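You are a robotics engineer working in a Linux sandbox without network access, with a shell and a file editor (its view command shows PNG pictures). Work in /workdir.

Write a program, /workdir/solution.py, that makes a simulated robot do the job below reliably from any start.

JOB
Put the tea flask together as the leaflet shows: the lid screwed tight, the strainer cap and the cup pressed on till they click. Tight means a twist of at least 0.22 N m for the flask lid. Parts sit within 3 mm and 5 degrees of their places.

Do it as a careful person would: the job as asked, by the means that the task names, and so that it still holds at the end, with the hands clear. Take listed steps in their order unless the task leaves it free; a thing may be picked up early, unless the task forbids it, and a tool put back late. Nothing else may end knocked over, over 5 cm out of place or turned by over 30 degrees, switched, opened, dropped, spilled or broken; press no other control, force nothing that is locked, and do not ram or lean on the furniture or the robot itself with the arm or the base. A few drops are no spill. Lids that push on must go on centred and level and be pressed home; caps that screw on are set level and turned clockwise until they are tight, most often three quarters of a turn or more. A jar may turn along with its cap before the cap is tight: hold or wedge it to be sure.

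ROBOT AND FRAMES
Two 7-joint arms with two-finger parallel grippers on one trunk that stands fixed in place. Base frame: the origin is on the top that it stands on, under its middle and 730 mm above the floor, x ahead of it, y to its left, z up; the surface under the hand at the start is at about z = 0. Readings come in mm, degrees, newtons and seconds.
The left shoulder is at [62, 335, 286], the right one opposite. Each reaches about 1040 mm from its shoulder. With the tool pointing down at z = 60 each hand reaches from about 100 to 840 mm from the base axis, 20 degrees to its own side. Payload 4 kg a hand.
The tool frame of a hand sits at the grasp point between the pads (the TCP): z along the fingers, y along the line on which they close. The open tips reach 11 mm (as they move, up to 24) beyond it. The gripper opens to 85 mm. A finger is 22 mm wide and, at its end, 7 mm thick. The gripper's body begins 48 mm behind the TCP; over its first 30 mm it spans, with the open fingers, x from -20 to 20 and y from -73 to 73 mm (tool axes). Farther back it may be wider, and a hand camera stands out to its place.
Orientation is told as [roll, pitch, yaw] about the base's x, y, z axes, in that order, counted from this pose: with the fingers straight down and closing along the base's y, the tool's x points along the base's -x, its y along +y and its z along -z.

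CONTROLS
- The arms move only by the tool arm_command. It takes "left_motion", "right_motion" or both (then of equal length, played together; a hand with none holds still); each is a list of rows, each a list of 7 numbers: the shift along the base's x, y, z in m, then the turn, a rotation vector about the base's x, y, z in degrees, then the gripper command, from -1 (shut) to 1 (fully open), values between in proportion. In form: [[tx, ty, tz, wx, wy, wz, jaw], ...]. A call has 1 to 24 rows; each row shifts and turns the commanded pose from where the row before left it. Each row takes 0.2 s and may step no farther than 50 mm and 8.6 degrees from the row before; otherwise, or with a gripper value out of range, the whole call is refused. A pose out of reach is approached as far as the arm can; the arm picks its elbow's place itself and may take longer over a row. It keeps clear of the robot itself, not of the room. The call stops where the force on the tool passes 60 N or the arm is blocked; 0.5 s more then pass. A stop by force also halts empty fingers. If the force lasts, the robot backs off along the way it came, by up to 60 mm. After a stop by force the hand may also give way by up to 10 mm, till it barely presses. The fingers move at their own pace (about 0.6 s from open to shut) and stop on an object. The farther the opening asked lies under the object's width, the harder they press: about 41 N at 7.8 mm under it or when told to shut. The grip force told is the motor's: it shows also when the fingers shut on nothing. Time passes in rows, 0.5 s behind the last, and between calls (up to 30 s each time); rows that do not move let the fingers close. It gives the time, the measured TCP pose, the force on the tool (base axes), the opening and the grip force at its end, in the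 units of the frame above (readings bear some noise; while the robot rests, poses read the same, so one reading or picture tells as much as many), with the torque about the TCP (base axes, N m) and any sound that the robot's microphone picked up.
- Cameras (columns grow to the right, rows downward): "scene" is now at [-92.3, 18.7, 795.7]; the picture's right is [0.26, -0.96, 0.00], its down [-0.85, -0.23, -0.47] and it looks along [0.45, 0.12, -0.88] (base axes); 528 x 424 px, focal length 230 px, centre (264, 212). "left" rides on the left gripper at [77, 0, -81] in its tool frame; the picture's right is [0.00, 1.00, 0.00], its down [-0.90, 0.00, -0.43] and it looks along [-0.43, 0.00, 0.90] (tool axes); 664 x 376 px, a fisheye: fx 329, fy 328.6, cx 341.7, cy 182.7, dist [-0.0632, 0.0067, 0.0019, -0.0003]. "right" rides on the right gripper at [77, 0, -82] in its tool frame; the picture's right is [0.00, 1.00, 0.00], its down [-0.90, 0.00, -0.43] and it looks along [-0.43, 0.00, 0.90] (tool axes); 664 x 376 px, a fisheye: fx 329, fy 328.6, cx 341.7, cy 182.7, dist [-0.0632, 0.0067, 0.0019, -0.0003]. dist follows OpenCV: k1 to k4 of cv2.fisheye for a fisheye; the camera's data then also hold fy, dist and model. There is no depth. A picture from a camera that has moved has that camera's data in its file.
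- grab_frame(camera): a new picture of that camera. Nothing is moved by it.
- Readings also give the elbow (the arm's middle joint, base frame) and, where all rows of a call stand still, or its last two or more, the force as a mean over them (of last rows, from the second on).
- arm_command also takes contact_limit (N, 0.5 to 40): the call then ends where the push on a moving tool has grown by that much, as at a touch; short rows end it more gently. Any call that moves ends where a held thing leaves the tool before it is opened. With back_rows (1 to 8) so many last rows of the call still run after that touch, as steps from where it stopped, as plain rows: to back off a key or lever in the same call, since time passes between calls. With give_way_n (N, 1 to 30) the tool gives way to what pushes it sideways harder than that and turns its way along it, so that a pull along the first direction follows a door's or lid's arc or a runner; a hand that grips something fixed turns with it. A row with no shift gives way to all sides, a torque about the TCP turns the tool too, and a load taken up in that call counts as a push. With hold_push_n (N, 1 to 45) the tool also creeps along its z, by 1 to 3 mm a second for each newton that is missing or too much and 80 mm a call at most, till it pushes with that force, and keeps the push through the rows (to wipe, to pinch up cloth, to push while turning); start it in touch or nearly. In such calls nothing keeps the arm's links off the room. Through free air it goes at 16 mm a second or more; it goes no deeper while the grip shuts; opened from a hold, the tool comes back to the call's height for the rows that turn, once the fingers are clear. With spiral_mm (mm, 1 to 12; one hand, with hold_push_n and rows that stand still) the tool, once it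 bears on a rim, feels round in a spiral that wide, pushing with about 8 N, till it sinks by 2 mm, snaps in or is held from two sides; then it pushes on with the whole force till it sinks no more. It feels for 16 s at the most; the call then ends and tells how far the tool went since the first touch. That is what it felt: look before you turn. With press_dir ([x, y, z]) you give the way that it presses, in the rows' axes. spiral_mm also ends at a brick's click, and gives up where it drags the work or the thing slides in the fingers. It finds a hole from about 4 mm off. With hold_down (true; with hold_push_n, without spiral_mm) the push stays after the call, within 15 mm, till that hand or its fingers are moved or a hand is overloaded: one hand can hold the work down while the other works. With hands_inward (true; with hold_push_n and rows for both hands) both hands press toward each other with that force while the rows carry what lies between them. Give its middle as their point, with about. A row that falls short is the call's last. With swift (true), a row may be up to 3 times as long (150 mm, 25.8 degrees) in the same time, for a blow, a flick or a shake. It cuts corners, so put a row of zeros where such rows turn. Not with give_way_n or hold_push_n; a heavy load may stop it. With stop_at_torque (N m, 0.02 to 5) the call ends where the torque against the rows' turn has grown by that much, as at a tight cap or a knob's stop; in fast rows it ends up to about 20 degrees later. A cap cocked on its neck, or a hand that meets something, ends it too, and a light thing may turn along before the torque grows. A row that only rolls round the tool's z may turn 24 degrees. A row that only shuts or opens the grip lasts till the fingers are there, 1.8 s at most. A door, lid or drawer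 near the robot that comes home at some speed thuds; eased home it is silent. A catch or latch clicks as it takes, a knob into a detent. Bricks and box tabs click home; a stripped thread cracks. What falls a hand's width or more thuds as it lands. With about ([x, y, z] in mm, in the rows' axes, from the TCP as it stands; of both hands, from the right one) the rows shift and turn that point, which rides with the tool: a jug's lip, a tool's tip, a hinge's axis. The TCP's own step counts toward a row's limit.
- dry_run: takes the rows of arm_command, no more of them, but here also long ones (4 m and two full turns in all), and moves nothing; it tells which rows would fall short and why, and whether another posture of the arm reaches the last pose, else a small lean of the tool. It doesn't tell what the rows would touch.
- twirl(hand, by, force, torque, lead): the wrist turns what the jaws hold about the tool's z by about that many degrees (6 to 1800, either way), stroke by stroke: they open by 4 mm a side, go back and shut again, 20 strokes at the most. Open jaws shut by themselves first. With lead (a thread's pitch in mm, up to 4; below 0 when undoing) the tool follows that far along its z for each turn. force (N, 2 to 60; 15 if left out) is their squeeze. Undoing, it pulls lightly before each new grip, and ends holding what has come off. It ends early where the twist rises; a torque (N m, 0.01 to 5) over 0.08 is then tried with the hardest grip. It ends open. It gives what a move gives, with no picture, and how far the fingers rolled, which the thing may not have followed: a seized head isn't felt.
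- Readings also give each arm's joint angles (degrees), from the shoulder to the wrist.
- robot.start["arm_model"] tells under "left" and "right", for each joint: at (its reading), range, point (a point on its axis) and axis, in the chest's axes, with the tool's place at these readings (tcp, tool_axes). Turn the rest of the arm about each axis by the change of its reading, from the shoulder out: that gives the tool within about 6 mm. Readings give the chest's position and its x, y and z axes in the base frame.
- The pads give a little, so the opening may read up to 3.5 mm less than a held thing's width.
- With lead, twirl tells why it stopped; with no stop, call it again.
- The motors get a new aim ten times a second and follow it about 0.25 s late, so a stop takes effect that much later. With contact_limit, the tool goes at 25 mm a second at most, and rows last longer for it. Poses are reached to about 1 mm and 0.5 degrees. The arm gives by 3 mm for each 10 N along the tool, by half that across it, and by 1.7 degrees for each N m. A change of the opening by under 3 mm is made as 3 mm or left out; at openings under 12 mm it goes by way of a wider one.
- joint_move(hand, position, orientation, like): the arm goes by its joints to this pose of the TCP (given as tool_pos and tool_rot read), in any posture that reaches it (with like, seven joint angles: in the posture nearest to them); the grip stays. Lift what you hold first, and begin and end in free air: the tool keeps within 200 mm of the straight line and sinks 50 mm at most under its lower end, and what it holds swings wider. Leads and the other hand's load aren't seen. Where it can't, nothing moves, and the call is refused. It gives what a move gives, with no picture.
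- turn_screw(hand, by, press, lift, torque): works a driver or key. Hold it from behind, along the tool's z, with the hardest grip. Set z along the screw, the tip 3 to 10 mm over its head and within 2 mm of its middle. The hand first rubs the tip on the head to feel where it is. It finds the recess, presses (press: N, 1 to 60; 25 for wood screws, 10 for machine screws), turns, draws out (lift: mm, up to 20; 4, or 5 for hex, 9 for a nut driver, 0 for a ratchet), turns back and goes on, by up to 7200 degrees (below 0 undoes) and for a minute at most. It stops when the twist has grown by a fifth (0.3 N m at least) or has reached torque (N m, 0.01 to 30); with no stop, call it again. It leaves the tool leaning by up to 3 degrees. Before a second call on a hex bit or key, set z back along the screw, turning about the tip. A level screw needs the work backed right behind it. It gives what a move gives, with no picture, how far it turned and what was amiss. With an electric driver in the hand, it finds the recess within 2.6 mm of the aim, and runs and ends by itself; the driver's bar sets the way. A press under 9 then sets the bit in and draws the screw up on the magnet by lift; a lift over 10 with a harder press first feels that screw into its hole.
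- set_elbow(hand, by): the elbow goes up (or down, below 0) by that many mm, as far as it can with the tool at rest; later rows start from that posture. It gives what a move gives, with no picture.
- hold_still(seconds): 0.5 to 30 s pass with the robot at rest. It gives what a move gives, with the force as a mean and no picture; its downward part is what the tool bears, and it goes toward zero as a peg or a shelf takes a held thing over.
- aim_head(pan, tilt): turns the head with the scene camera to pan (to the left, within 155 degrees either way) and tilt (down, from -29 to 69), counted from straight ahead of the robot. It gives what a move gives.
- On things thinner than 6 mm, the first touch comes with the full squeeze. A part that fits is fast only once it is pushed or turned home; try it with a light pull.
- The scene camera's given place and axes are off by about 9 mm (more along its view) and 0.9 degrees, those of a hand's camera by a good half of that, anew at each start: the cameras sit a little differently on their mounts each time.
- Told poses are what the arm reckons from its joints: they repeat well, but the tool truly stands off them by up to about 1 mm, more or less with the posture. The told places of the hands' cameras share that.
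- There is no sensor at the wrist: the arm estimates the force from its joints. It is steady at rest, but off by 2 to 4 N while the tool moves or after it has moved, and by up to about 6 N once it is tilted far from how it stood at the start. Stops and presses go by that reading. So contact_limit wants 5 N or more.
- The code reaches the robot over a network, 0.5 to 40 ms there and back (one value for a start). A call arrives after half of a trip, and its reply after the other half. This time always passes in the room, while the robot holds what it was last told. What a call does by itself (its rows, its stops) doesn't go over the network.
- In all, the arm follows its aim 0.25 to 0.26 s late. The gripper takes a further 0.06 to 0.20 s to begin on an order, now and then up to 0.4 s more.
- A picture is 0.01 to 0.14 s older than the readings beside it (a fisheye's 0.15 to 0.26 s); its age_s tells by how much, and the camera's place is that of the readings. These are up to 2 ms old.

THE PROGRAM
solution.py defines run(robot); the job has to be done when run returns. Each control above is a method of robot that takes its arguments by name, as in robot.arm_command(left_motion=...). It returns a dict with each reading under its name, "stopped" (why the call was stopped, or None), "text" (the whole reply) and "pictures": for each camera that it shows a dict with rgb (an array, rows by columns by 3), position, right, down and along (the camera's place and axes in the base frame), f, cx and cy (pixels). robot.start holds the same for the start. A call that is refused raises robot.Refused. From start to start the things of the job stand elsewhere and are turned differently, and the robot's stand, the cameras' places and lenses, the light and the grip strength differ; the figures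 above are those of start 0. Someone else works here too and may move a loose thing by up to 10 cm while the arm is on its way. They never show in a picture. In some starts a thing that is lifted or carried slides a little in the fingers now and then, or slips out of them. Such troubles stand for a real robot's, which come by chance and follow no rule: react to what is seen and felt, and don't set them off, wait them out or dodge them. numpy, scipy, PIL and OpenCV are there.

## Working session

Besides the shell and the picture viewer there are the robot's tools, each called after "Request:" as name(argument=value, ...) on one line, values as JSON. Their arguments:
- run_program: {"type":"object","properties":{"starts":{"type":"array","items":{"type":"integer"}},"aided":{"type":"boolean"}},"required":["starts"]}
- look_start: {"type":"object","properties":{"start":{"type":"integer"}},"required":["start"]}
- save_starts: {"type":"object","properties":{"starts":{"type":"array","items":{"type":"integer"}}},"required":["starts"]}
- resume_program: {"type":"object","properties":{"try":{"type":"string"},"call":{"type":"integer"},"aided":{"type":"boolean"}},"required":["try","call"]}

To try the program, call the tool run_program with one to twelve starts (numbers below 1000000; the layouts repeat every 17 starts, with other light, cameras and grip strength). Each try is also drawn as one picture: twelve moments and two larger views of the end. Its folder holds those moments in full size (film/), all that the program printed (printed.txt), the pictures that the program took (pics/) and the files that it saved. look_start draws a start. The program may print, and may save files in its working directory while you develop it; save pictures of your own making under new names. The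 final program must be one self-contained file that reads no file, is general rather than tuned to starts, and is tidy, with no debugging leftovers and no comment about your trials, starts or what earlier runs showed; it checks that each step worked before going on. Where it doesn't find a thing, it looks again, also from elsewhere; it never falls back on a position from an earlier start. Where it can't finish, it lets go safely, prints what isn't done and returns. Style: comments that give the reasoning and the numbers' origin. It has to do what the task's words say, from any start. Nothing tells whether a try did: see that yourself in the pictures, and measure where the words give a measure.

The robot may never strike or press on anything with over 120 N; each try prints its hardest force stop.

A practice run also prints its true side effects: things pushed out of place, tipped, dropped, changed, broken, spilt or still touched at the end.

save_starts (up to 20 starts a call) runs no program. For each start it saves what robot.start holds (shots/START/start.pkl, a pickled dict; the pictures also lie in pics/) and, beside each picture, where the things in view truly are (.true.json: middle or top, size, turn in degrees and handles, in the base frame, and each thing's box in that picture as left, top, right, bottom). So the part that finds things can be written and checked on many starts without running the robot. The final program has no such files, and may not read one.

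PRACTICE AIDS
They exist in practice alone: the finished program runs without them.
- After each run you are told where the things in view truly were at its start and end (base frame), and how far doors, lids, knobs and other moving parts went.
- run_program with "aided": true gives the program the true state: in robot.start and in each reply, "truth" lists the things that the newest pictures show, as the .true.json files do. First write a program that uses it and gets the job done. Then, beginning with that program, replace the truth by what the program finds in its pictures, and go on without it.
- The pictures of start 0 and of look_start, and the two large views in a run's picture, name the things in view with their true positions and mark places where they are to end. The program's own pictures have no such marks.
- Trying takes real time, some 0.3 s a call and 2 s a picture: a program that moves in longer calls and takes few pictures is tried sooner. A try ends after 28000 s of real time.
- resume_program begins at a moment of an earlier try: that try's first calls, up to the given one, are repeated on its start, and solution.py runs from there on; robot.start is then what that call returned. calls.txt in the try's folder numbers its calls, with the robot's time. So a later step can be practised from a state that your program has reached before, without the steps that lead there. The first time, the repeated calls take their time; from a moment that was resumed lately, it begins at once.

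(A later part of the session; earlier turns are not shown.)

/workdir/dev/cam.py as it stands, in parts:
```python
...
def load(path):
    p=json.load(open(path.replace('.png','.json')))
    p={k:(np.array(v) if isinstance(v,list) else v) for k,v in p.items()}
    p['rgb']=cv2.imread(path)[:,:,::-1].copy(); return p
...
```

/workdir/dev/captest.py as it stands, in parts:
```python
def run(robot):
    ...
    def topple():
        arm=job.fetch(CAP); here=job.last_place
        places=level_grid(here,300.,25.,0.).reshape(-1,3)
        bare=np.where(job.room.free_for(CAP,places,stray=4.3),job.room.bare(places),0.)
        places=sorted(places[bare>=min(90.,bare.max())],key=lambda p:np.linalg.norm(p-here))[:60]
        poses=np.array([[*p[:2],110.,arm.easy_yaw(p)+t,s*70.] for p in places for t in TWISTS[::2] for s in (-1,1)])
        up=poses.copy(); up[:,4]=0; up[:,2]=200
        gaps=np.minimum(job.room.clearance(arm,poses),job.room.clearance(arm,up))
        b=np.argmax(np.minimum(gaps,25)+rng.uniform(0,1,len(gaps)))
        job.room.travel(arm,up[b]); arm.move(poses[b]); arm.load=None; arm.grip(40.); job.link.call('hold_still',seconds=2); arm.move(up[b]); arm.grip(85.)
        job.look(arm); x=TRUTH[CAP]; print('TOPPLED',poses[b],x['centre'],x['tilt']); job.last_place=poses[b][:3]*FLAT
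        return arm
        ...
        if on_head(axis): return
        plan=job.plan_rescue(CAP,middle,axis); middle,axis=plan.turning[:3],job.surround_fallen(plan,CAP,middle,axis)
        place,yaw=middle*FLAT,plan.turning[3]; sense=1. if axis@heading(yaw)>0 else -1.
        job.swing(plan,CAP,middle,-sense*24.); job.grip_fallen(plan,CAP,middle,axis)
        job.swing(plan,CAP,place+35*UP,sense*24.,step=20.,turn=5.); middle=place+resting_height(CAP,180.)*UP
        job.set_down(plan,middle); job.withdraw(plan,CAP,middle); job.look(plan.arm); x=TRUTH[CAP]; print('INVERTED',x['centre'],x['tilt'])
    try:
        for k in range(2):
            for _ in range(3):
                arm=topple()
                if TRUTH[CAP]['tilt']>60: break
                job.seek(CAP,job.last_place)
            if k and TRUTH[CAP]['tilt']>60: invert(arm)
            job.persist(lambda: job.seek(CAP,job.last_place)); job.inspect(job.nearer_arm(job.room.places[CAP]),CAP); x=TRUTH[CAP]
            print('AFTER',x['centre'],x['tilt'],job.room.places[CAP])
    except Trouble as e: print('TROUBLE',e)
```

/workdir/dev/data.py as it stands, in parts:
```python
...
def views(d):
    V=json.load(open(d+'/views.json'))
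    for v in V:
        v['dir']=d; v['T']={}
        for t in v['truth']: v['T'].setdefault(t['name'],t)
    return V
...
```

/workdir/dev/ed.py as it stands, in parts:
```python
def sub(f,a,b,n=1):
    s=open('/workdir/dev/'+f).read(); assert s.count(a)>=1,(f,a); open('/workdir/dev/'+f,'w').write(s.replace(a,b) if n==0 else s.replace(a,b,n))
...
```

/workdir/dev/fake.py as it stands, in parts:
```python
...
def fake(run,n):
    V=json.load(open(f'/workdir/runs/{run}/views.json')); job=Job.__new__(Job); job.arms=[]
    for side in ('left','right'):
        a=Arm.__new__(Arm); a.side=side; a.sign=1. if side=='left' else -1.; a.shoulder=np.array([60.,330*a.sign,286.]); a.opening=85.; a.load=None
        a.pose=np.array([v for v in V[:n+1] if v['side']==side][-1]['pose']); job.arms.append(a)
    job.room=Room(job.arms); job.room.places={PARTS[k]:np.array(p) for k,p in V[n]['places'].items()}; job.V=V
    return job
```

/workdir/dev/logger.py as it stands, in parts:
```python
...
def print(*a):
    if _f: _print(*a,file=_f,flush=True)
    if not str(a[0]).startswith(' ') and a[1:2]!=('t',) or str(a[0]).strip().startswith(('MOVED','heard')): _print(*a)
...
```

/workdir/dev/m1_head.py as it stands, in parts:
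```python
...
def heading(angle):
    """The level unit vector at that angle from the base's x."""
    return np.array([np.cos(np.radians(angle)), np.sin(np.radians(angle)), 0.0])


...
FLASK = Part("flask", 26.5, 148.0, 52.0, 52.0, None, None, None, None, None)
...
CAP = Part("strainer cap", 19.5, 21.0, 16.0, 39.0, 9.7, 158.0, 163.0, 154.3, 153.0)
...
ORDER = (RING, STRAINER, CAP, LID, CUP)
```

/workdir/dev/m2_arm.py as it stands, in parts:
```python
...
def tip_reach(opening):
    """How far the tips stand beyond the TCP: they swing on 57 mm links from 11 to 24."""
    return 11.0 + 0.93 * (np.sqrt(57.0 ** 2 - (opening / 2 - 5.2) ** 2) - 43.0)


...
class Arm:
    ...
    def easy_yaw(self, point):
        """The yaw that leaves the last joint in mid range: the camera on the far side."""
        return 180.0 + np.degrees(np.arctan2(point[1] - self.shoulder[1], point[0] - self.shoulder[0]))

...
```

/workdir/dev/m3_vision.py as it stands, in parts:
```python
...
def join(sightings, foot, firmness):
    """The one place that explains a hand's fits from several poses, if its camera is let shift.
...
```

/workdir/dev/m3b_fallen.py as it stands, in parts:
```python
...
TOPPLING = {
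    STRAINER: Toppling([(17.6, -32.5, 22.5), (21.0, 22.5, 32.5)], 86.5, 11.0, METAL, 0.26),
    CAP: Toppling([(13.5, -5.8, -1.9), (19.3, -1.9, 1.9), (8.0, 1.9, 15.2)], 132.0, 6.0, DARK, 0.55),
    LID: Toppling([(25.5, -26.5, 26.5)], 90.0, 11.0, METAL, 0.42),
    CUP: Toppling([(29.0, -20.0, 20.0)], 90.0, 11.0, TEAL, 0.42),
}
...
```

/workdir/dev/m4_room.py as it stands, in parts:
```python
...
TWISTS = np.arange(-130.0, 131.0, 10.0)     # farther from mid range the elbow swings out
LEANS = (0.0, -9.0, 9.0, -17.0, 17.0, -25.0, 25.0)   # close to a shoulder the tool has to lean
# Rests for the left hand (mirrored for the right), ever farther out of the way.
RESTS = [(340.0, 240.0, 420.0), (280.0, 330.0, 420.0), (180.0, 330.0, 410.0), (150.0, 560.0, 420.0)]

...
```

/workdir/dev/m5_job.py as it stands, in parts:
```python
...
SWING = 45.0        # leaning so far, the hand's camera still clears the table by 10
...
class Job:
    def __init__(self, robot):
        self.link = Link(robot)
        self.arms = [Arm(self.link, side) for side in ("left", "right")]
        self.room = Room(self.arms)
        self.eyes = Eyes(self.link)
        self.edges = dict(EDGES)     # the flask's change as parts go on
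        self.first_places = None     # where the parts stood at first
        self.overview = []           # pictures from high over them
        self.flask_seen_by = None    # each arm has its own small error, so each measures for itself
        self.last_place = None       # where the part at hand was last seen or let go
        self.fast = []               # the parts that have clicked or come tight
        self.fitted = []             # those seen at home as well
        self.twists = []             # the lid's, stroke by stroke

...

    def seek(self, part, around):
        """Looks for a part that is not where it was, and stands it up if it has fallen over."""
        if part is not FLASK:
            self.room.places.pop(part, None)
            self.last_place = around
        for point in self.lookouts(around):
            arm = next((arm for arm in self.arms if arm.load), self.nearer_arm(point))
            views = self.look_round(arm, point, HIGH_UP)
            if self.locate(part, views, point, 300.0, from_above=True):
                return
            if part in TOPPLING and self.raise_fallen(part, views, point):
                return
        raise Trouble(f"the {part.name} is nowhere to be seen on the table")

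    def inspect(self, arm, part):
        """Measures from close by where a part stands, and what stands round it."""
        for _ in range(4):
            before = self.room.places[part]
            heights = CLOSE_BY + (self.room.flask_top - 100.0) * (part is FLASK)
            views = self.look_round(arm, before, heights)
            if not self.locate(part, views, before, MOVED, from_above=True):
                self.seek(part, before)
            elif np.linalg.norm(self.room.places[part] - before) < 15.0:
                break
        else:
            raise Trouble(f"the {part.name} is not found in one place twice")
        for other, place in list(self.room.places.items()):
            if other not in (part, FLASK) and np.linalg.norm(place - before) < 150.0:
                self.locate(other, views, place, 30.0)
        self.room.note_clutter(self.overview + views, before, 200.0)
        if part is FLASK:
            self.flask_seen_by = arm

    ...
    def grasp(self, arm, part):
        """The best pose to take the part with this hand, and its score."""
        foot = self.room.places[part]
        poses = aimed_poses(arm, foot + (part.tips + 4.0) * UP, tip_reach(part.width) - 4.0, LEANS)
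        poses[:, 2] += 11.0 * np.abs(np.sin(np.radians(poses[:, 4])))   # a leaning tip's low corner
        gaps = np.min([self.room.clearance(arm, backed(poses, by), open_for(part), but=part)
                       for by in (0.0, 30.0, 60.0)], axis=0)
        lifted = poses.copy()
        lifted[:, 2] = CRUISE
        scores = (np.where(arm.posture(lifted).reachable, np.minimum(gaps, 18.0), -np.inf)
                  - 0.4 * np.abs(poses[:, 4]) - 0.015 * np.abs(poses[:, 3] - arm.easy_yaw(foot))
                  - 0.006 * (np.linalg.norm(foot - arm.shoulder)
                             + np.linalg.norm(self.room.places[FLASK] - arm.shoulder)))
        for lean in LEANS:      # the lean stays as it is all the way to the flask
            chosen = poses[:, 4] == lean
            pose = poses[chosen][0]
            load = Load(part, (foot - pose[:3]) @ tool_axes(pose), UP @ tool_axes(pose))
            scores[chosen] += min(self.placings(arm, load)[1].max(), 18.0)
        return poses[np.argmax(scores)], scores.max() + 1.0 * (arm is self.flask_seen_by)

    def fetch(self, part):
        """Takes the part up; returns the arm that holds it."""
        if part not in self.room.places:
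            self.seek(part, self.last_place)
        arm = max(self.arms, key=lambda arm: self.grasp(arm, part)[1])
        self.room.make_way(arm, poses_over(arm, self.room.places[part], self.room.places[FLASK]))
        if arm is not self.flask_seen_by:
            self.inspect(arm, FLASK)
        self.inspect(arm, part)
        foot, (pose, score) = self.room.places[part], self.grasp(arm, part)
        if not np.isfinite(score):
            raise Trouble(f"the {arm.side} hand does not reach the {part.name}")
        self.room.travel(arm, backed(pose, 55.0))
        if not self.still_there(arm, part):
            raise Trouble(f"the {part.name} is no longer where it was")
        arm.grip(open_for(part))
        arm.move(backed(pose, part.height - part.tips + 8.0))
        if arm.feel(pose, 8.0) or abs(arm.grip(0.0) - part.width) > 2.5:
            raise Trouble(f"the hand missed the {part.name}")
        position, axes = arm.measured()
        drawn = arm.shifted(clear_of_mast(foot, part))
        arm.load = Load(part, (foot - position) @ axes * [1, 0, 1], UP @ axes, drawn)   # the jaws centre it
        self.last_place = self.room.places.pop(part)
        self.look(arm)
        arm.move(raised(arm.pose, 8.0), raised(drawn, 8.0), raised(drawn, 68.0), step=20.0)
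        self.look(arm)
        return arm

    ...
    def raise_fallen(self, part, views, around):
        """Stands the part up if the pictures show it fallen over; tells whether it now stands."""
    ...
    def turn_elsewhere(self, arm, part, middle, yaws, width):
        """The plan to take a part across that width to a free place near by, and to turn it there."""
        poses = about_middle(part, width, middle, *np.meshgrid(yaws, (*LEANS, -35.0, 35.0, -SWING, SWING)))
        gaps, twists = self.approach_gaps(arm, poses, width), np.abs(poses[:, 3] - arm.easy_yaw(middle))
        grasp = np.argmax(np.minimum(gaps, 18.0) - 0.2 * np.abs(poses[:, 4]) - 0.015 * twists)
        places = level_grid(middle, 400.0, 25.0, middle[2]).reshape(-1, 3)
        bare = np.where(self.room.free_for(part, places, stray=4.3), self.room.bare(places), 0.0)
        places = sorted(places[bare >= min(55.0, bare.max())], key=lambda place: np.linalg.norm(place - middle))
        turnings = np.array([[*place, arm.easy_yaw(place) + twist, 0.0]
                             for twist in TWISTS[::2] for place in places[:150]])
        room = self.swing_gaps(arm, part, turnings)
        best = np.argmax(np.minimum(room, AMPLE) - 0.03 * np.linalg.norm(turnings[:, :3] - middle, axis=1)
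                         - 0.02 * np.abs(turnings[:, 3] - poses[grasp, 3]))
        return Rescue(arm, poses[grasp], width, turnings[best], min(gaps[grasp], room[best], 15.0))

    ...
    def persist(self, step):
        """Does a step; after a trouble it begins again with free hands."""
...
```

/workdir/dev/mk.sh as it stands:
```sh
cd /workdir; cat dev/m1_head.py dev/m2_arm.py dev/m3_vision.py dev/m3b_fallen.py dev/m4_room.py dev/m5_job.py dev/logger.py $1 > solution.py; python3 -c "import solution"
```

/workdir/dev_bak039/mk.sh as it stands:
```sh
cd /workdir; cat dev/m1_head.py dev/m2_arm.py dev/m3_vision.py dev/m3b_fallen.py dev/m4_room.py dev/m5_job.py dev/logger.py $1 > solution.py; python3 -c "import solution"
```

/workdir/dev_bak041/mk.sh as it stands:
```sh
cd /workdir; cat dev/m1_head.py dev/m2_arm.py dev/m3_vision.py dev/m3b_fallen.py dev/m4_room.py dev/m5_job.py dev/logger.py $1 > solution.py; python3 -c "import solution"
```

Request:
run_program(starts=[2,13,9], aided=true)

```text
start 2: the program ran to its end; ended at 120 s after 59 calls; force stops 0; side effects: none; picture: runs/045_start2/film.png
truly, at the start (base frame, mm): tea flask middle [596.0, -174.0, 74.0], turned 133.0 degrees; seal ring middle [144.0, -157.0, 5.0], turned 39.0 degrees; tea strainer middle [582.0, -51.0, 33.0], turned -159.0 degrees; strainer cap middle [251.0, -101.0, 11.0], turned -40.0 degrees; flask lid middle [365.0, -78.0, 27.0], turned 3.0 degrees; flask cup middle [387.0, -198.0, 20.0], turned 112.0 degrees; flask leaflet middle [420.0, 157.0, 133.0], turned -11.0 degrees; tall guest glass middle [733.0, 42.0, 50.0], turned -171.0 degrees; guest cup middle [733.0, 130.0, 36.0], turned 4.0 degrees
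truly, at the end (base frame, mm): tea flask middle [596.0, -174.0, 74.0], turned 133.0 degrees; seal ring middle [144.0, -157.0, 5.0], turned 39.0 degrees; tea strainer middle [582.0, -51.0, 33.0], turned -159.0 degrees; strainer cap middle [280.0, -23.0, 11.0], turned -42.0 degrees; flask lid middle [365.0, -78.0, 27.0], turned 3.0 degrees; flask cup middle [387.0, -198.0, 20.0], turned 112.0 degrees; flask leaflet middle [420.0, 157.0, 133.0], turned -11.0 degrees; cracked propeller middle [-65.0, -170.0, 16.0], turned 20.0 degrees
TROUBLE the hand missed the strainer cap

start 13: the program crashed; ended at 137 s after 73 calls; force stops 0; side effects: none; picture: runs/045_start13/film.png
truly, at the start (base frame, mm): tea flask middle [198.0, 6.0, 74.0], turned -10.0 degrees; seal ring middle [248.0, 122.0, 5.0], turned -59.0 degrees; tea strainer middle [189.0, 215.0, 33.0], turned -104.0 degrees; strainer cap middle [218.0, 305.0, 11.0], turned 129.0 degrees; flask lid middle [293.0, 215.0, 27.0], turned -79.0 degrees; flask cup middle [87.0, 143.0, 20.0], turned 61.0 degrees; flask leaflet middle [492.0, 216.0, 133.0], turned -74.0 degrees; tall guest glass middle [342.0, -233.0, 50.0], turned 99.0 degrees; guest cup middle [430.0, -233.0, 36.0], turned -86.0 degrees; ventilator leaflet middle [429.0, 800.0, 133.0], turned -90.0 degrees; cracked propeller middle [130.0, 565.0, 16.0], turned -70.0 degrees; dimpled guest glass middle [260.0, -238.0, 28.0], turned 37.0 degrees; guest cup middle [174.0, -233.0, 36.0], turned 111.0 degrees; wire guard middle [130.0, 800.0, 145.0], turned -90.0 degrees; thumb nut middle [130.0, 800.0, 131.0], turned -90.0 degrees; guest cup middle [428.0, -330.0, 36.0], turned 51.0 degrees
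truly, at the end (base frame, mm): tea flask middle [198.0, 6.0, 74.0], turned -10.0 degrees; seal ring middle [249.0, 125.0, 5.0], turned -63.0 degrees; tea strainer middle [189.0, 215.0, 33.0], turned -104.0 degrees; strainer cap middle [192.0, 106.0, 11.0], turned -157.0 degrees; flask lid middle [293.0, 215.0, 27.0], turned -79.0 degrees; flask cup middle [87.0, 143.0, 20.0], turned 61.0 degrees; tall guest glass middle [342.0, -233.0, 50.0], turned 99.0 degrees; flask leaflet middle [492.0, 216.0, 133.0], turned -74.0 degrees; dimpled guest glass middle [260.0, -238.0, 28.0], turned 37.0 degrees; guest cup middle [430.0, -233.0, 36.0], turned -86.0 degrees; guest cup middle [174.0, -233.0, 36.0], turned 111.0 degrees; wire guard middle [130.0, 800.0, 145.0], turned -90.0 degrees; guest cup middle [261.0, -325.0, 36.0], turned -50.0 degrees; dimpled guest glass middle [345.0, -330.0, 28.0], turned 50.0 degrees; guest cup middle [428.0, -330.0, 36.0], turned 51.0 degrees; dimpled guest glass middle [175.0, -329.0, 28.0], turned 99.0 degrees
    MOVED strainer cap [218.0, 305.0, 78.0] -> [192.0, 106.0, 11.0] tilt 0 t 137.3 ['top']
Traceback (most recent call last):
  File "solution.py", line 1805, in run
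    arm=topple()
  File "solution.py", line 1791, in topple
    job.look(arm); x=TRUTH[CAP]; print('TOPPLED',poses[b],x['centre'],x['tilt']); job.last_place=poses[b][:3]*FLAT
                                 ~~~~~^^^^^^^^^^^^^^^^^^^^^^^^^^^^^^^^^^^^^^^^^^
  File "solution.py", line 1716, in print
    if not str(a[0]).startswith(' ') and a[1:2]!=('t',) or str(a[0]).strip().startswith(('MOVED','heard')): _print(*a)
                                         ^^^^^^^^^^^^^^
ValueError: The truth value of an array with more than one element is ambiguous. Use a.any() or a.all()

start 9: the program crashed; ended at 118 s after 70 calls; force stops 0; side effects: none; picture: runs/045_start9/film.png
truly, at the start (base frame, mm): tea flask middle [266.0, 594.0, 74.0], turned -95.0 degrees; seal ring middle [241.0, 760.0, 5.0], turned 147.0 degrees; tea strainer middle [135.0, 661.0, 33.0], turned -161.0 degrees; strainer cap middle [344.0, 803.0, 11.0], turned 69.0 degrees; flask lid middle [270.0, 442.0, 27.0], turned 125.0 degrees; flask cup middle [111.0, 559.0, 20.0], turned -105.0 degrees; small tray middle [330.0, 35.0, 9.0], turned -90.0 degrees; guest set leaflet middle [607.0, -85.0, 160.0], turned -90.0 degrees; dimpled guest glass middle [395.0, 220.0, 28.0], turned 50.0 degrees; guest cup middle [311.0, 225.0, 36.0], turned -50.0 degrees; guest cup middle [478.0, 220.0, 36.0], turned 51.0 degrees; dimpled guest glass middle [226.0, 221.0, 28.0], turned 99.0 degrees; tall guest glass middle [393.0, 317.0, 50.0], turned 99.0 degrees; dimpled guest glass middle [310.0, 312.0, 28.0], turned 37.0 degrees; guest cup middle [480.0, 317.0, 36.0], turned -86.0 degrees; guest cup middle [224.0, 317.0, 36.0], turned 111.0 degrees
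truly, at the end (base frame, mm): tea flask middle [266.0, 594.0, 74.0], turned -95.0 degrees; seal ring middle [241.0, 760.0, 5.0], turned 147.0 degrees; tea strainer middle [135.0, 661.0, 33.0], turned -161.0 degrees; strainer cap middle [414.0, 923.0, 11.0], turned 42.0 degrees; flask lid middle [270.0, 442.0, 27.0], turned 125.0 degrees; flask cup middle [111.0, 559.0, 20.0], turned -105.0 degrees; flask leaflet middle [536.0, 777.0, 133.0], turned -96.0 degrees; cracked propeller middle [180.0, 1115.0, 16.0], turned -70.0 degrees; guest set leaflet middle [607.0, -85.0, 160.0], turned -90.0 degrees; small tray middle [330.0, 35.0, 9.0], turned -90.0 degrees; guest cup middle [311.0, 225.0, 36.0], turned -50.0 degrees; dimpled guest glass middle [395.0, 220.0, 28.0], turned 50.0 degrees; guest cup middle [478.0, 220.0, 36.0], turned 51.0 degrees; dimpled guest glass middle [226.0, 221.0, 28.0], turned 99.0 degrees
    MOVED strainer cap [344.0, 804.0, 79.0] -> [414.0, 923.0, 11.0] tilt 0 t 117.5 ['top']
Traceback (most recent call last):
  File "solution.py", line 1805, in run
    arm=topple()
  File "solution.py", line 1791, in topple
    job.look(arm); x=TRUTH[CAP]; print('TOPPLED',poses[b],x['centre'],x['tilt']); job.last_place=poses[b][:3]*FLAT
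                                 ~~~~~^^^^^^^^^^^^^^^^^^^^^^^^^^^^^^^^^^^^^^^^^^
  File "solution.py", line 1716, in print
    if not str(a[0]).startswith(' ') and a[1:2]!=('t',) or str(a[0]).strip().startswith(('MOVED','heard')): _print(*a)
                                         ^^^^^^^^^^^^^^
ValueError: The truth value of an array with more than one element is ambiguous. Use a.any() or a.all()
```

```bash
cd /workdir && tail -8 runs/045_start2/log.txt; python3 - <<'EOF'
import re
s=open('dev/logger.py').read()
s=s.replace("and a[1:2]!=('t',) or","and [str(x) for x in a[1:2]]!=['t'] or")
open('dev/logger.py','w').write(s)
s=open('dev/captest.py').read()
s=s.replace("arm=job.fetch(CAP); here","arm=job.persist(lambda: job.fetch(CAP)); here")
s=s.replace("[*p[:2],110.,arm.easy_yaw(p)+t,s*70.]","[*p[:2],rng.choice([70.,90.]),arm.easy_yaw(p)+t,s*80.]").replace("for _ in range(3):","for _ in range(5):")
open('dev/captest.py','w').write(s)
EOF
sh dev/mk.sh dev/captest.py
```

```text
    find 10 locate/locate_all flask [ 0.1 -1.1  0.1] 0.46/5 d3.0
    find 13 locate/inspect flask [-0.4 -1.5  0.1] 0.62/3 d1.7
    find 13 locate/inspect strainer [-0.6 -2.6 -0. ] 0.75/3 d1.7
    find 16 locate/inspect strainer cap [-0.5 -2.   0. ] 0.81/3 d1.7
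    find 16 locate/inspect seal ring [-0.5 -2.5 -0. ] 0.83/3 d1.7
    find 16 locate/inspect lid [-0.4 -2.   0. ] 0.76/3 d1.7
    find 17 still_there/fetch strainer cap [-0.9 -2.2  0. ] 0.76/1 d1.7
TROUBLE the hand missed the strainer cap
```

Request:
run_program(starts=[2,13], aided=true)

```text
start 2: the program ran to its end; ended at 364 s after 239 calls; force stops 0; side effects: none; picture: runs/046_start2/film.png
truly, at the start (base frame, mm): tea flask middle [596.0, -174.0, 74.0], turned 133.0 degrees; seal ring middle [144.0, -157.0, 5.0], turned 39.0 degrees; tea strainer middle [582.0, -51.0, 33.0], turned -159.0 degrees; strainer cap middle [251.0, -101.0, 11.0], turned -40.0 degrees; flask lid middle [365.0, -78.0, 27.0], turned 3.0 degrees; flask cup middle [387.0, -198.0, 20.0], turned 112.0 degrees; flask leaflet middle [420.0, 157.0, 133.0], turned -11.0 degrees; tall guest glass middle [733.0, 42.0, 50.0], turned -171.0 degrees; guest cup middle [733.0, 130.0, 36.0], turned 4.0 degrees
truly, at the end (base frame, mm): tea flask middle [596.0, -174.0, 74.0], turned 133.0 degrees; seal ring middle [144.0, -157.0, 5.0], turned 39.0 degrees; tea strainer middle [582.0, -51.0, 33.0], turned -159.0 degrees; strainer cap middle [171.0, -359.0, 11.0], turned -23.0 degrees; flask lid middle [365.0, -78.0, 27.0], turned 3.0 degrees; flask cup middle [387.0, -198.0, 20.0], turned 112.0 degrees; cracked propeller middle [-65.0, -170.0, 16.0], turned 20.0 degrees
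    MOVED strainer cap [251.0, -102.0, 79.0] -> [171.0, -359.0, 11.0] tilt 0 t 138.1 ['top']
TOPPLED [ 200.4 -278.    90.   250.3  -80. ] [171.0, -359.0, 11.0] 0
Trying again: the left hand has no way to [ 188. -333.   86.].
Trying again: the left hand has no way to [ 188. -332.   86.].
Trying again: the right hand stayed 129 mm short of a pose (None).
Trying again: the left hand stayed 164 mm short of a pose (None).
Trying again: the left hand has no way to [ 188. -332.   86.].
Trying again: the left hand stayed 187 mm short of a pose (None).
Trying again: the left hand has no way to [ 188. -332.   86.].
Trying again: the left hand stayed 163 mm short of a pose (None).
Trying again: the left hand has no way to [ 188. -332.   86.].
TROUBLE the left hand stayed 188 mm short of a pose (None)

start 13: the program ran to its end; ended at 333 s after 191 calls; force stops 0; side effects: tf cap is still touched; picture: runs/046_start13/film.png
truly, at the start (base frame, mm): tea flask middle [198.0, 6.0, 74.0], turned -10.0 degrees; seal ring middle [248.0, 122.0, 5.0], turned -59.0 degrees; tea strainer middle [189.0, 215.0, 33.0], turned -104.0 degrees; strainer cap middle [218.0, 305.0, 11.0], turned 129.0 degrees; flask lid middle [293.0, 215.0, 27.0], turned -79.0 degrees; flask cup middle [87.0, 143.0, 20.0], turned 61.0 degrees; flask leaflet middle [492.0, 216.0, 133.0], turned -74.0 degrees; tall guest glass middle [342.0, -233.0, 50.0], turned 99.0 degrees; guest cup middle [430.0, -233.0, 36.0], turned -86.0 degrees; ventilator leaflet middle [429.0, 800.0, 133.0], turned -90.0 degrees; cracked propeller middle [130.0, 565.0, 16.0], turned -70.0 degrees; dimpled guest glass middle [260.0, -238.0, 28.0], turned 37.0 degrees; guest cup middle [174.0, -233.0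, 36.0], turned 111.0 degrees; wire guard middle [130.0, 800.0, 145.0], turned -90.0 degrees; thumb nut middle [130.0, 800.0, 131.0], turned -90.0 degrees; guest cup middle [428.0, -330.0, 36.0], turned 51.0 degrees
truly, at the end (base frame, mm): tea flask middle [198.0, 6.0, 74.0], turned -10.0 degrees; seal ring middle [248.0, 122.0, 5.0], turned -59.0 degrees; tea strainer middle [189.0, 215.0, 33.0], turned -104.0 degrees; strainer cap middle [256.0, -96.0, 69.0], turned -157.0 degrees; flask lid middle [293.0, 215.0, 27.0], turned -79.0 degrees; flask cup middle [87.0, 143.0, 20.0], turned 61.0 degrees; dimpled guest glass middle [260.0, -238.0, 28.0], turned 37.0 degrees; tall guest glass middle [342.0, -233.0, 50.0], turned 99.0 degrees; guest cup middle [174.0, -233.0, 36.0], turned 111.0 degrees; guest cup middle [430.0, -233.0, 36.0], turned -86.0 degrees; guest cup middle [261.0, -325.0, 36.0], turned -50.0 degrees; dimpled guest glass middle [345.0, -330.0, 28.0], turned 50.0 degrees; dimpled guest glass middle [175.0, -329.0, 28.0], turned 99.0 degrees; guest cup middle [428.0, -330.0, 36.0], turned 51.0 degrees; flask leaflet middle [492.0, 216.0, 133.0], turned -74.0 degrees; small tray middle [280.0, -515.0, 9.0], turned -90.0 degrees
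    MOVED strainer cap [219.0, 304.0, 78.0] -> [265.0, 51.0, 13.0] tilt 132 t 134.1 ['top']
TOPPLED [342.3   5.   90.  319.9  80. ] [265.0, 51.0, 13.0] 132
    MOVED strainer cap [265.0, 51.0, 13.0] -> [302.0, -98.0, 11.0] tilt 0 t 275.2 ['look_round', 'inspect']
AFTER [302.0, -98.0, 11.0] 0 [301.8 -98.2  -0. ]
TROUBLE the right hand stayed 3 mm short of a pose (None)
```

```bash
cd /workdir; sed -n '/TOPPLED/,$p' runs/046_start2/log.txt | cut -c1-170 | head -50; echo ======; sed -n '/TOPPLED/,$p' runs/046_start13/log.txt | cut -c1-200 | head -50
```

```text
TOPPLED [ 200.4 -278.    90.   250.3  -80. ] [171.0, -359.0, 11.0] 0
    find 23 locate/seek strainer cap [-0.8 -2.  -0. ] 0.82/3 (0.30/2 [392 -53]) d1.5
    find 26 locate/inspect flask [ 1.  -0.3  0.1] 0.31/2 d4.2
    find 26 locate/inspect strainer [ 0.6 -0.3  0. ] 0.65/3 d3.9
    find 29 locate/inspect strainer cap [ 0.8 -0.7 -0. ] 0.80/3 d3.5
Trying again: the left hand has no way to [ 188. -333.   86.].
    find 32 locate/inspect strainer cap [ 0.8 -0.7 -0. ] 0.82/3 d3.3
Trying again: the left hand has no way to [ 188. -332.   86.].
Trying again: the right hand stayed 129 mm short of a pose (None).
    find 35 locate/inspect strainer cap [ 0.7 -0.8 -0. ] 0.82/3 d3.2
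Trying again: the left hand stayed 164 mm short of a pose (None).
    find 38 locate/inspect strainer cap [ 0.8 -0.6 -0. ] 0.79/3 d2.8
Trying again: the left hand has no way to [ 188. -332.   86.].
    find 41 locate/inspect strainer cap [ 0.8 -0.7  0. ] 0.82/3 d2.8
Trying again: the left hand stayed 187 mm short of a pose (None).
    find 44 locate/inspect strainer cap [ 0.8 -0.7 -0. ] 0.85/3 d2.8
Trying again: the left hand has no way to [ 188. -332.   86.].
  unroll left [ 93.8  61.2  83.3  33.4 -71.6 112.9 -54.2]
  unrolled [ 79.   23.3  -0.2  60.    0.1  96.4 -74.1]
    find 47 locate/inspect strainer cap [ 0.8 -0.8  0. ] 0.83/3 d2.8
Trying again: the left hand stayed 163 mm short of a pose (None).
    find 50 locate/inspect strainer cap [ 0.8 -0.7 -0. ] 0.79/3 d2.6
Trying again: the left hand has no way to [ 188. -332.   86.].
    find 53 locate/inspect strainer cap [ 0.8 -0.8 -0. ] 0.82/3 d2.6
TROUBLE the left hand stayed 188 mm short of a pose (None)
======
TOPPLED [342.3   5.   90.  319.9  80. ] [265.0, 51.0, 13.0] 132
    find 23 locate/seek strainer cap [ 1.4 -0.5 15. ] 0.41/3 (0.25/1 [172 256]) d2.0
    find 26 locate/inspect strainer cap NONE 0.11/1 d2.0
    find 29 locate/seek strainer cap [ 3. -1. 15.] 0.41/3 (0.24/1 [186 247]) d2.0
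    find 32 locate/inspect strainer cap NONE 0.34/3 d2.0
    find 35 locate/seek strainer cap NONE 0.26/2 (0.26/1 [185 246]) d2.0
    fallen 35 strainer cap 0.91 [263.  52.] -12; 0.52 [260.  52.] inv; 0.37 [176. 240.] inv; ([265.0, 51.0, 13.0], 132) 4s
    find 38 locate/raise_fallen seal ring [0.4 0.6 0. ] 0.81/3 d1.7
    find 38 locate/raise_fallen strainer cap NONE 0.15/1 d1.7
    fallen 38 strainer cap 0.90 [262.  52.] -12; 0.47 [260.  52.] inv; 0.16 [245.  80.] -69; ([265.0, 51.0, 13.0], 132) 1s
  plan left [266.7  51.   31.7 168.  -17. ] 39.0 [312.  -98.   16.1 190.5   0. ] 11.0
  still lying 0.5 0.5 [-1.  0.  0.]
    MOVED strainer cap [265.0, 51.0, 13.0] -> [302.0, -98.0, 11.0] tilt 0 t 275.2 ['look_round', 'inspect']
    find 42 locate/inspect strainer cap [-0.2 -0.2 -0. ] 0.76/3 d1.6
AFTER [302.0, -98.0, 11.0] 0 [301.8 -98.2  -0. ]
    find 45 locate/inspect strainer cap [-0.5  0.  -0. ] 0.79/3 d3.2
    find 46 still_there/fetch strainer cap [-0.8  0.1  0. ] 0.78/1 d3.2
    load 47 step [0. 0. 0.] bias [-0.5 -0.   0.3] err [ 0.4 -0.5  0.5] 0
    load 48 step [ 0.   0.  -0.4] err [ 0.6 -0.5 -0.3] 0
TROUBLE the right hand stayed 3 mm short of a pose (None)
```

```bash
cd /workdir && cat dev/fake.py dev/ed.py; cat dev/margin.py; ls shots | tr '\n' ' '; grep -h MOVED runs/0{28,40,41,42}_*/log.txt 2>/dev/null | head -20
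```

```text
import json,sys,time
exec(''.join(open('/workdir/dev/'+f).read() for f in ('m1_head.py','m2_arm.py','m3_vision.py','m3b_fallen.py','m4_room.py','m5_job.py')))
np.set_printoptions(precision=1,suppress=True,linewidth=170)
PARTS={p.name:p for p in (FLASK,*ORDER)}
def fake(run,n):
    V=json.load(open(f'/workdir/runs/{run}/views.json')); job=Job.__new__(Job); job.arms=[]
    for side in ('left','right'):
        a=Arm.__new__(Arm); a.side=side; a.sign=1. if side=='left' else -1.; a.shoulder=np.array([60.,330*a.sign,286.]); a.opening=85.; a.load=None
        a.pose=np.array([v for v in V[:n+1] if v['side']==side][-1]['pose']); job.arms.append(a)
    job.room=Room(job.arms); job.room.places={PARTS[k]:np.array(p) for k,p in V[n]['places'].items()}; job.V=V
    return job
def sub(f,a,b,n=1):
    s=open('/workdir/dev/'+f).read(); assert s.count(a)>=1,(f,a); open('/workdir/dev/'+f,'w').write(s.replace(a,b) if n==0 else s.replace(a,b,n))
def swap(f,start,end,new):
    s=open('/workdir/dev/'+f).read(); i=s.index(start); j=s.index(end,i+1); open('/workdir/dev/'+f,'w').write(s[:i]+new+s[j:])
import glob,re,collections,sys
D=collections.defaultdict(list)
for f in sorted(sum((glob.glob(f'/workdir/runs/{r}_*/log.txt') for r in sys.argv[1:]),[])):
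    for l in open(f):
        m=re.match(r'\s+find \d+ (\S+) (seal ring|strainer cap|strainer|lid|cup|flask) (NONE|\[[^]]*\])\s*(\d\.\d+/\d)?\s*(?:\((\d\.\d+)/(\d) (\[[^]]*\])\))?',l)
        if m and m[4] and m[3]!='NONE':
            D[m[1].split('/')[-1] if 'seen_on_flask/fit' not in m[1] else 'onflask',m[2]].append((float(m[4][:4]),float(m[5] or 0),f.split('/')[3]))
for k in sorted(D):
    v=D[k]; w=min(v,key=lambda t:t[0]-t[1]); print(k,len(v),'true min %.2f'%min(t[0] for t in v),'false max %.2f'%max(t[1] for t in v),'worst',w)
0 1 10 11 12 13 14 15 16 2 3 4 5 6 7 8 9     MOVED seal ring [229.0, 149.0, 5.0] -> [220.0, 117.0, 5.0] tilt 0 t 120.4 ['look_round', 'inspect', 'fetch']
    MOVED lid [317.0, 231.0, 95.0] -> [433.0, 173.0, 27.0] tilt 180 t 363.5 ['look_round', 'seen_on_flask', 'fit']
    MOVED lid [433.0, 173.0, 27.0] -> [290.0, 134.0, 27.0] tilt 0 t 549.0 ['look_round', 'inspect', 'fetch']
    MOVED cup [123.0, 149.0, 88.0] -> [215.0, 143.0, 20.0] tilt 0 t 785.4 ['look_round', 'seen_on_flask', 'fit']
```

```bash
cd /workdir && ls shots/0 shots/0/pics; python3 - <<'EOF'
import json,glob
for n in range(17):
    T={}
    for f in glob.glob(f'shots/{n}/pics/*.true.json'):
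        d=json.load(open(f)); d=d if isinstance(d,list) else d.get('things',d)
        for x in d: T[x['name']]=x.get('centre')
    print(n,{k[-6:]:[int(c) for c in v[:2]] for k,v in T.items() if k in ('tea flask','seal ring','tea strainer','strainer cap','flask lid','flask cup')})
EOF
```

```text
shots/0:
pics
start.pkl

shots/0/pics:
000_left.json
000_left.png
000_left.true.json
000_right.json
000_right.png
000_right.true.json
000_scene.json
000_scene.png
000_scene.true.json
0 {' flask': [215, -107], 'l ring': [206, 72], 'rainer': [92, 0], 'er cap': [262, 204], 'sk lid': [319, 84], 'sk cup': [186, 169]}
1 {' flask': [241, -188], 'l ring': [91, -91], 'rainer': [611, -223], 'er cap': [336, 16], 'sk lid': [466, -56], 'sk cup': [562, -55]}
2 {' flask': [596, -174], 'l ring': [144, -157], 'rainer': [582, -51], 'er cap': [251, -101], 'sk lid': [365, -78], 'sk cup': [387, -198]}
3 {' flask': [365, -121], 'l ring': [400, -45], 'rainer': [281, -97], 'er cap': [190, -240], 'sk lid': [455, -177], 'sk cup': [546, -13]}
4 {' flask': [304, -108], 'l ring': [466, -86], 'rainer': [534, -187], 'er cap': [480, 12], 'sk lid': [197, -106], 'sk cup': [563, -58]}
5 {' flask': [306, -59], 'l ring': [245, -158], 'rainer': [390, 42], 'er cap': [372, -162], 'sk lid': [496, -46], 'sk cup': [567, -193]}
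6 {' flask': [378, -206], 'l ring': [204, -209], 'rainer': [586, -132], 'er cap': [322, 21], 'sk lid': [456, -115], 'sk cup': [551, -51]}
7 {' flask': [451, -235], 'l ring': [391, -111], 'rainer': [508, -93], 'er cap': [446, -30], 'sk lid': [346, -270], 'sk cup': [619, -19]}
8 {' flask': [282, -121], 'l ring': [159, -100], 'rainer': [353, 9], 'er cap': [283, 9], 'sk lid': [564, -36], 'sk cup': [358, -82]}
9 {' flask': [266, 594], 'l ring': [241, 760], 'rainer': [135, 661], 'er cap': [344, 803], 'sk lid': [270, 442], 'sk cup': [111, 559]}
10 {' flask': [273, 377], 'l ring': [193, 596], 'rainer': [227, 457], 'er cap': [188, 774], 'sk lid': [203, 695], 'sk cup': [128, 495]}
11 {' flask': [320, 53], 'l ring': [293, 365], 'rainer': [217, 12], 'er cap': [282, 194], 'sk lid': [105, -4], 'sk cup': [218, -74]}
12 {' flask': [618, -264], 'l ring': [356, -267], 'rainer': [183, -261], 'er cap': [479, -50], 'sk lid': [520, -205], 'sk cup': [369, -106]}
13 {' flask': [198, 6], 'l ring': [248, 122], 'rainer': [189, 215], 'er cap': [218, 305], 'sk lid': [293, 215], 'sk cup': [87, 143]}
14 {' flask': [300, 26], 'l ring': [243, 267], 'rainer': [229, 158], 'er cap': [62, 114], 'sk lid': [189, -85], 'sk cup': [332, 194]}
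15 {' flask': [318, -196], 'l ring': [229, 149], 'rainer': [304, 110], 'er cap': [146, 45], 'sk lid': [318, 231], 'sk cup': [124, 149]}
16 {' flask': [218, 585], 'l ring': [188, 743], 'rainer': [350, 551], 'er cap': [60, 514], 'sk lid': [310, 364], 'sk cup': [191, 460]}
```

```bash
cd /workdir && cat > dev/near.py <<'EOF'
exec(open('/workdir/dev/fake.py').read())
job=fake('046_start2',23)
for part in ORDER:
    print(part.name)
    for bearing in (0,45,80):
        row=[]
        for r in (85,100,115,130,145,160,180):
            job.room.places={FLASK:np.array([400.,-100,0]),part:np.array([60.,-330,0])+r*heading(bearing)}
            out=[]
            for arm in job.arms[::-1]:
                p,s=job.grasp(arm,part); out.append('%s%4.0f/%3.0f'%(arm.side[0],s,p[4]) if np.isfinite(s) else arm.side[0]+'   -    ')
            row.append(' '.join(out))
        print('  ',bearing,' | '.join(row))
EOF
python3 dev/near.py
```

```text
seal ringTraceback (most recent call last):
  File "/workdir/dev/near.py", line 11, in <module>
    p,s=job.grasp(arm,part); out.append('%s%4.0f/%3.0f'%(arm.side[0],s,p[4]) if np.isfinite(s) else arm.side[0]+'   -    ')
        ~~~~~~~~~^^^^^^^^^^
  File "<string>", line 1283, in grasp
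AttributeError: 'Job' object has no attribute 'flask_seen_by'
```

```bash
cd /workdir && sed -i 's/job.V=V$/job.V=V; job.flask_seen_by=None/' dev/fake.py && python3 dev/near.py
```

```text
seal ring
   0 r   -     l  15/-25 | r   -     l  18/-17 | r   -     l  23/ -9 | r  21/-25 l  23/ -9 | r  21/-25 l  24/  9 | r  24/-17 l  24/  9 | r  24/-17 l  24/  9
   45 r   -     l  15/-25 | r   -     l  18/-17 | r   -     l  24/ -9 | r  21/-25 l  27/  0 | r  21/-25 l  28/  0 | r  24/-17 l  29/  0 | r  24/-17 l  29/  0
   80 r   -     l   8/-25 | r   -     l  18/-17 | r   -     l  23/ -9 | r  21/-25 l  27/  0 | r  21/-25 l  28/  0 | r  24/-17 l  29/  0 | r  24/-17 l  29/  0
strainer
   0 r   -     l  16/-25 | r   -     l  18/-17 | r  21/-25 l  23/ -9 | r  21/-25 l  24/  9 | r  21/-25 l  24/  9 | r  24/-17 l  24/  9 | r  24/-17 l  24/  9
   45 r   -     l  16/-25 | r   -     l  19/-17 | r  21/-25 l  24/ -9 | r  21/-25 l  27/  0 | r  21/-25 l  28/  0 | r  24/-17 l  29/  0 | r  24/-17 l  29/  0
   80 r   -     l   8/-25 | r   -     l  18/-17 | r  21/-25 l  23/ -9 | r  21/-25 l  27/  0 | r  21/-25 l  28/  0 | r  24/-17 l  29/  0 | r  24/-17 l  29/  0
strainer cap
   0 r   -     l  16/-25 | r   -     l  19/-17 | r  21/-25 l  23/ -9 | r  21/-25 l  24/  9 | r  21/-25 l  24/  9 | r  24/-17 l  24/  9 | r  24/-17 l  24/  9
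   45 r   -     l  17/-25 | r   -     l  20/-17 | r  21/-25 l  24/ -9 | r  21/-25 l  27/  0 | r  21/-25 l  28/  0 | r  24/-17 l  29/  0 | r  24/-17 l  29/  0
   80 r   -     l  12/-25 | r   -     l  20/-17 | r  21/-25 l  23/ -9 | r  21/-25 l  27/  0 | r  21/-25 l  28/  0 | r  24/-17 l  29/  0 | r  24/-17 l  29/  0
lid
   0 r   -     l  15/-25 | r   -     l  18/-17 | r  21/-25 l  23/ -9 | r  21/-25 l  23/ -9 | r  21/-25 l  24/  9 | r  24/-17 l  24/  9 | r  24/-17 l  24/  9
   45 r   -     l  16/-25 | r   -     l  18/-17 | r  21/-25 l  24/ -9 | r  21/-25 l  27/  0 | r  21/-25 l  28/  0 | r  24/-17 l  29/  0 | r  24/-17 l  29/  0
   80 r   -     l   8/-25 | r   -     l  18/-17 | r  21/-25 l  23/ -9 | r  21/-25 l  27/  0 | r  21/-25 l  28/  0 | r  24/-17 l  29/  0 | r  24/-17 l  29/  0
cup
   0 r   -     l  15/-25 | r   -     l  17/-17 | r   -     l  23/ -9 | r  21/-25 l  23/ -9 | r  21/-25 l  24/  9 | r  24/-17 l  24/  9 | r  24/-17 l  24/  9
   45 r   -     l  15/-25 | r   -     l  18/-17 | r   -     l  24/ -9 | r  21/-25 l  27/  0 | r  21/-25 l  28/  0 | r  24/-17 l  29/  0 | r  24/-17 l  29/  0
   80 r   -     l   8/-25 | r   -     l  18/-17 | r   -     l  23/ -9 | r  21/-25 l  27/  0 | r  21/-25 l  28/  0 | r  24/-17 l  29/  0 | r  24/-17 l  29/  0
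```

```bash
cd /workdir && for d in runs/*_start{3,20,37,54,29,46,63,13,30,47}; do [ -f $d/views.json ] && python3 - $d <<'EOF'
import json,sys
V=json.load(open(sys.argv[1]+'/views.json')); seen=set(); out=[]
for v in V:
    if v.get('load') and v['load'][0] not in seen:
        seen.add(v['load'][0]); out.append('%s %s %d,%d p%d'%(v['load'][0][-4:],v['side'][0],*v['tcp'][:2],v['pose'][4] if 'pose' in v else 0))
print(sys.argv[1][5:],' | '.join(out))
EOF
done 2>&1 | tail -14
```

```text
022_start29 ring r 356,-266 p0 | iner r 189,-257 p-25 |  cap r 478,-50 p0 | lid r 519,-205 p0 | cup r 369,-107 p0
028_start46 ring r 355,-266 p0 | iner l 180,-253 p25 |  cap r 478,-48 p0 | lid r 520,-204 p0 | cup r 369,-105 p0
029_start13 
030_start13 
031_start13 
032_start13 
033_start13 ring l 171,77 p0 | iner r 187,215 p0 |  cap r 217,305 p0 | lid l 293,215 p0
034_start13 ring l 247,121 p0 | iner r 187,214 p0 |  cap r 217,305 p0 | lid l 291,214 p0 | cup r 86,142 p0
043_start13  cap r 217,305 p0
044_start13  cap r 217,304 p0
045_start13  cap r 217,304 p0
046_start13  cap r 217,305 p0
022_start30 ring l 248,122 p0 | iner r 189,214 p0 |  cap r 218,304 p0 | lid l 292,216 p0 | cup r 86,142 p0
028_start47 ring l 248,123 p0 | iner r 188,215 p0 |  cap r 218,306 p0 | lid l 293,216 p0 | cup r 86,145 p0
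```

```bash
cd /workdir && python3 - <<'EOF'
exec(open('dev/ed.py').read())
sub('m4_room.py',"LEANS = (0.0, -9.0, 9.0, -17.0, 17.0, -25.0, 25.0)   # close to a shoulder the tool has to lean\n",
"LEANS = (0.0, -9.0, 9.0, -17.0, 17.0, -25.0, 25.0)   # close to a shoulder the tool has to lean\nGRASP_LEANS = (*LEANS, -33.0, 33.0)                  # and to take a part within 130 of one, farther\n")
sub('m5_job.py',"tip_reach(part.width) - 4.0, LEANS)","tip_reach(part.width) - 4.0, GRASP_LEANS)")
sub('m5_job.py',"for lean in LEANS:      # the lean","for lean in GRASP_LEANS:      # the lean")
sub('m5_job.py',"(*LEANS, -35.0, 35.0, -SWING, SWING)","(*GRASP_LEANS, -SWING, SWING)")
sub('m5_job.py',"""        arm = max(self.arms, key=lambda arm: self.grasp(arm, part)[1])
""","""        # The robot may keep a hand farther off itself than planned, so after two failures the other tries.
        arm = max(self.arms, key=lambda arm: self.grasp(arm, part)[1] - 50.0 * (self.tries[-2:] == [arm, arm]))
        self.tries.append(arm)
""")
sub('m5_job.py',"""        self.last_place = self.room.places.pop(part)
""","""        self.last_place, self.tries = self.room.places.pop(part), []
""")
sub('m5_job.py',"""        self.fast = []  ""","""        self.tries = []              # the hands that have set out for it since it was last held
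        self.fast = []  """)
sub('m5_job.py',"""    def seek(self, part, around):
        \"\"\"Looks for a part that is not where it was, and stands it up if it has fallen over.\"\"\"
        if part is not FLASK:
            self.room.places.pop(part, None)
            self.last_place = around
""","""    def seek(self, part, around, close=()):
        \"\"\"Looks for a part that is not where it was, and stands it up if it has fallen over.

        Close pictures of the place come first, as from high up a fallen part may pass for upright.
        \"\"\"
        if part is not FLASK:
            self.room.places.pop(part, None)
            self.last_place = around
        if close and part in TOPPLING and self.raise_fallen(part, close, around):
            return
""")
sub('m5_job.py',"self.seek(part, before)\n","self.seek(part, before, views)\n")
EOF
python3 dev/near.py
```

```text
seal ring
   0 r  18/-33 l  15/-25 | r  18/-33 l  18/-17 | r  18/-33 l  23/ -9 | r  21/-25 l  23/ -9 | r  21/-25 l  24/  9 | r  24/-17 l  24/  9 | r  24/-17 l  24/  9
   45 r  18/-33 l  15/-25 | r  18/-33 l  18/-17 | r  18/-33 l  24/ -9 | r  21/-25 l  27/  0 | r  21/-25 l  28/  0 | r  24/-17 l  29/  0 | r  24/-17 l  29/  0
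   80 r  18/-33 l   8/-25 | r  18/-33 l  18/-17 | r  18/-33 l  23/ -9 | r  21/-25 l  27/  0 | r  21/-25 l  28/  0 | r  24/-17 l  29/  0 | r  24/-17 l  29/  0
strainer
   0 r  18/-33 l  16/-25 | r  18/-33 l  18/-17 | r  21/-25 l  23/ -9 | r  21/-25 l  24/  9 | r  21/-25 l  24/  9 | r  24/-17 l  24/  9 | r  24/-17 l  24/  9
   45 r  18/-33 l  16/-25 | r  18/-33 l  19/-17 | r  21/-25 l  24/ -9 | r  21/-25 l  27/  0 | r  21/-25 l  28/  0 | r  24/-17 l  29/  0 | r  24/-17 l  29/  0
   80 r  18/-33 l   8/-25 | r  18/-33 l  18/-17 | r  21/-25 l  23/ -9 | r  21/-25 l  27/  0 | r  21/-25 l  28/  0 | r  24/-17 l  29/  0 | r  24/-17 l  29/  0
strainer cap
   0 r  18/-33 l  16/-25 | r  18/-33 l  19/-17 | r  21/-25 l  23/ -9 | r  21/-25 l  24/  9 | r  21/-25 l  24/  9 | r  24/-17 l  24/  9 | r  24/-17 l  24/  9
   45 r  18/-33 l  17/-25 | r  18/-33 l  20/-17 | r  21/-25 l  24/ -9 | r  21/-25 l  27/  0 | r  21/-25 l  28/  0 | r  24/-17 l  29/  0 | r  24/-17 l  29/  0
   80 r  18/-33 l  12/-25 | r  18/-33 l  20/-17 | r  21/-25 l  23/ -9 | r  21/-25 l  27/  0 | r  21/-25 l  28/  0 | r  24/-17 l  29/  0 | r  24/-17 l  29/  0
lid
   0 r  18/-33 l  15/-25 | r  18/-33 l  18/-17 | r  21/-25 l  23/ -9 | r  21/-25 l  23/ -9 | r  21/-25 l  24/  9 | r  24/-17 l  24/  9 | r  24/-17 l  24/  9
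   45 r  18/-33 l  16/-25 | r  18/-33 l  18/-17 | r  21/-25 l  24/ -9 | r  21/-25 l  27/  0 | r  21/-25 l  28/  0 | r  24/-17 l  29/  0 | r  24/-17 l  29/  0
   80 r  18/-33 l   8/-25 | r  18/-33 l  18/-17 | r  21/-25 l  23/ -9 | r  21/-25 l  27/  0 | r  21/-25 l  28/  0 | r  24/-17 l  29/  0 | r  24/-17 l  29/  0
cup
   0 r  18/-33 l  15/-25 | r  18/-33 l  17/-17 | r  18/-33 l  23/ -9 | r  21/-25 l  23/ -9 | r  21/-25 l  24/  9 | r  24/-17 l  24/  9 | r  24/-17 l  24/  9
   45 r  18/-33 l  15/-25 | r  18/-33 l  18/-17 | r  18/-33 l  24/ -9 | r  21/-25 l  27/  0 | r  21/-25 l  28/  0 | r  24/-17 l  29/  0 | r  24/-17 l  29/  0
   80 r  18/-33 l   8/-25 | r  18/-33 l  18/-17 | r  18/-33 l  23/ -9 | r  21/-25 l  27/  0 | r  21/-25 l  28/  0 | r  24/-17 l  29/  0 | r  24/-17 l  29/  0
```

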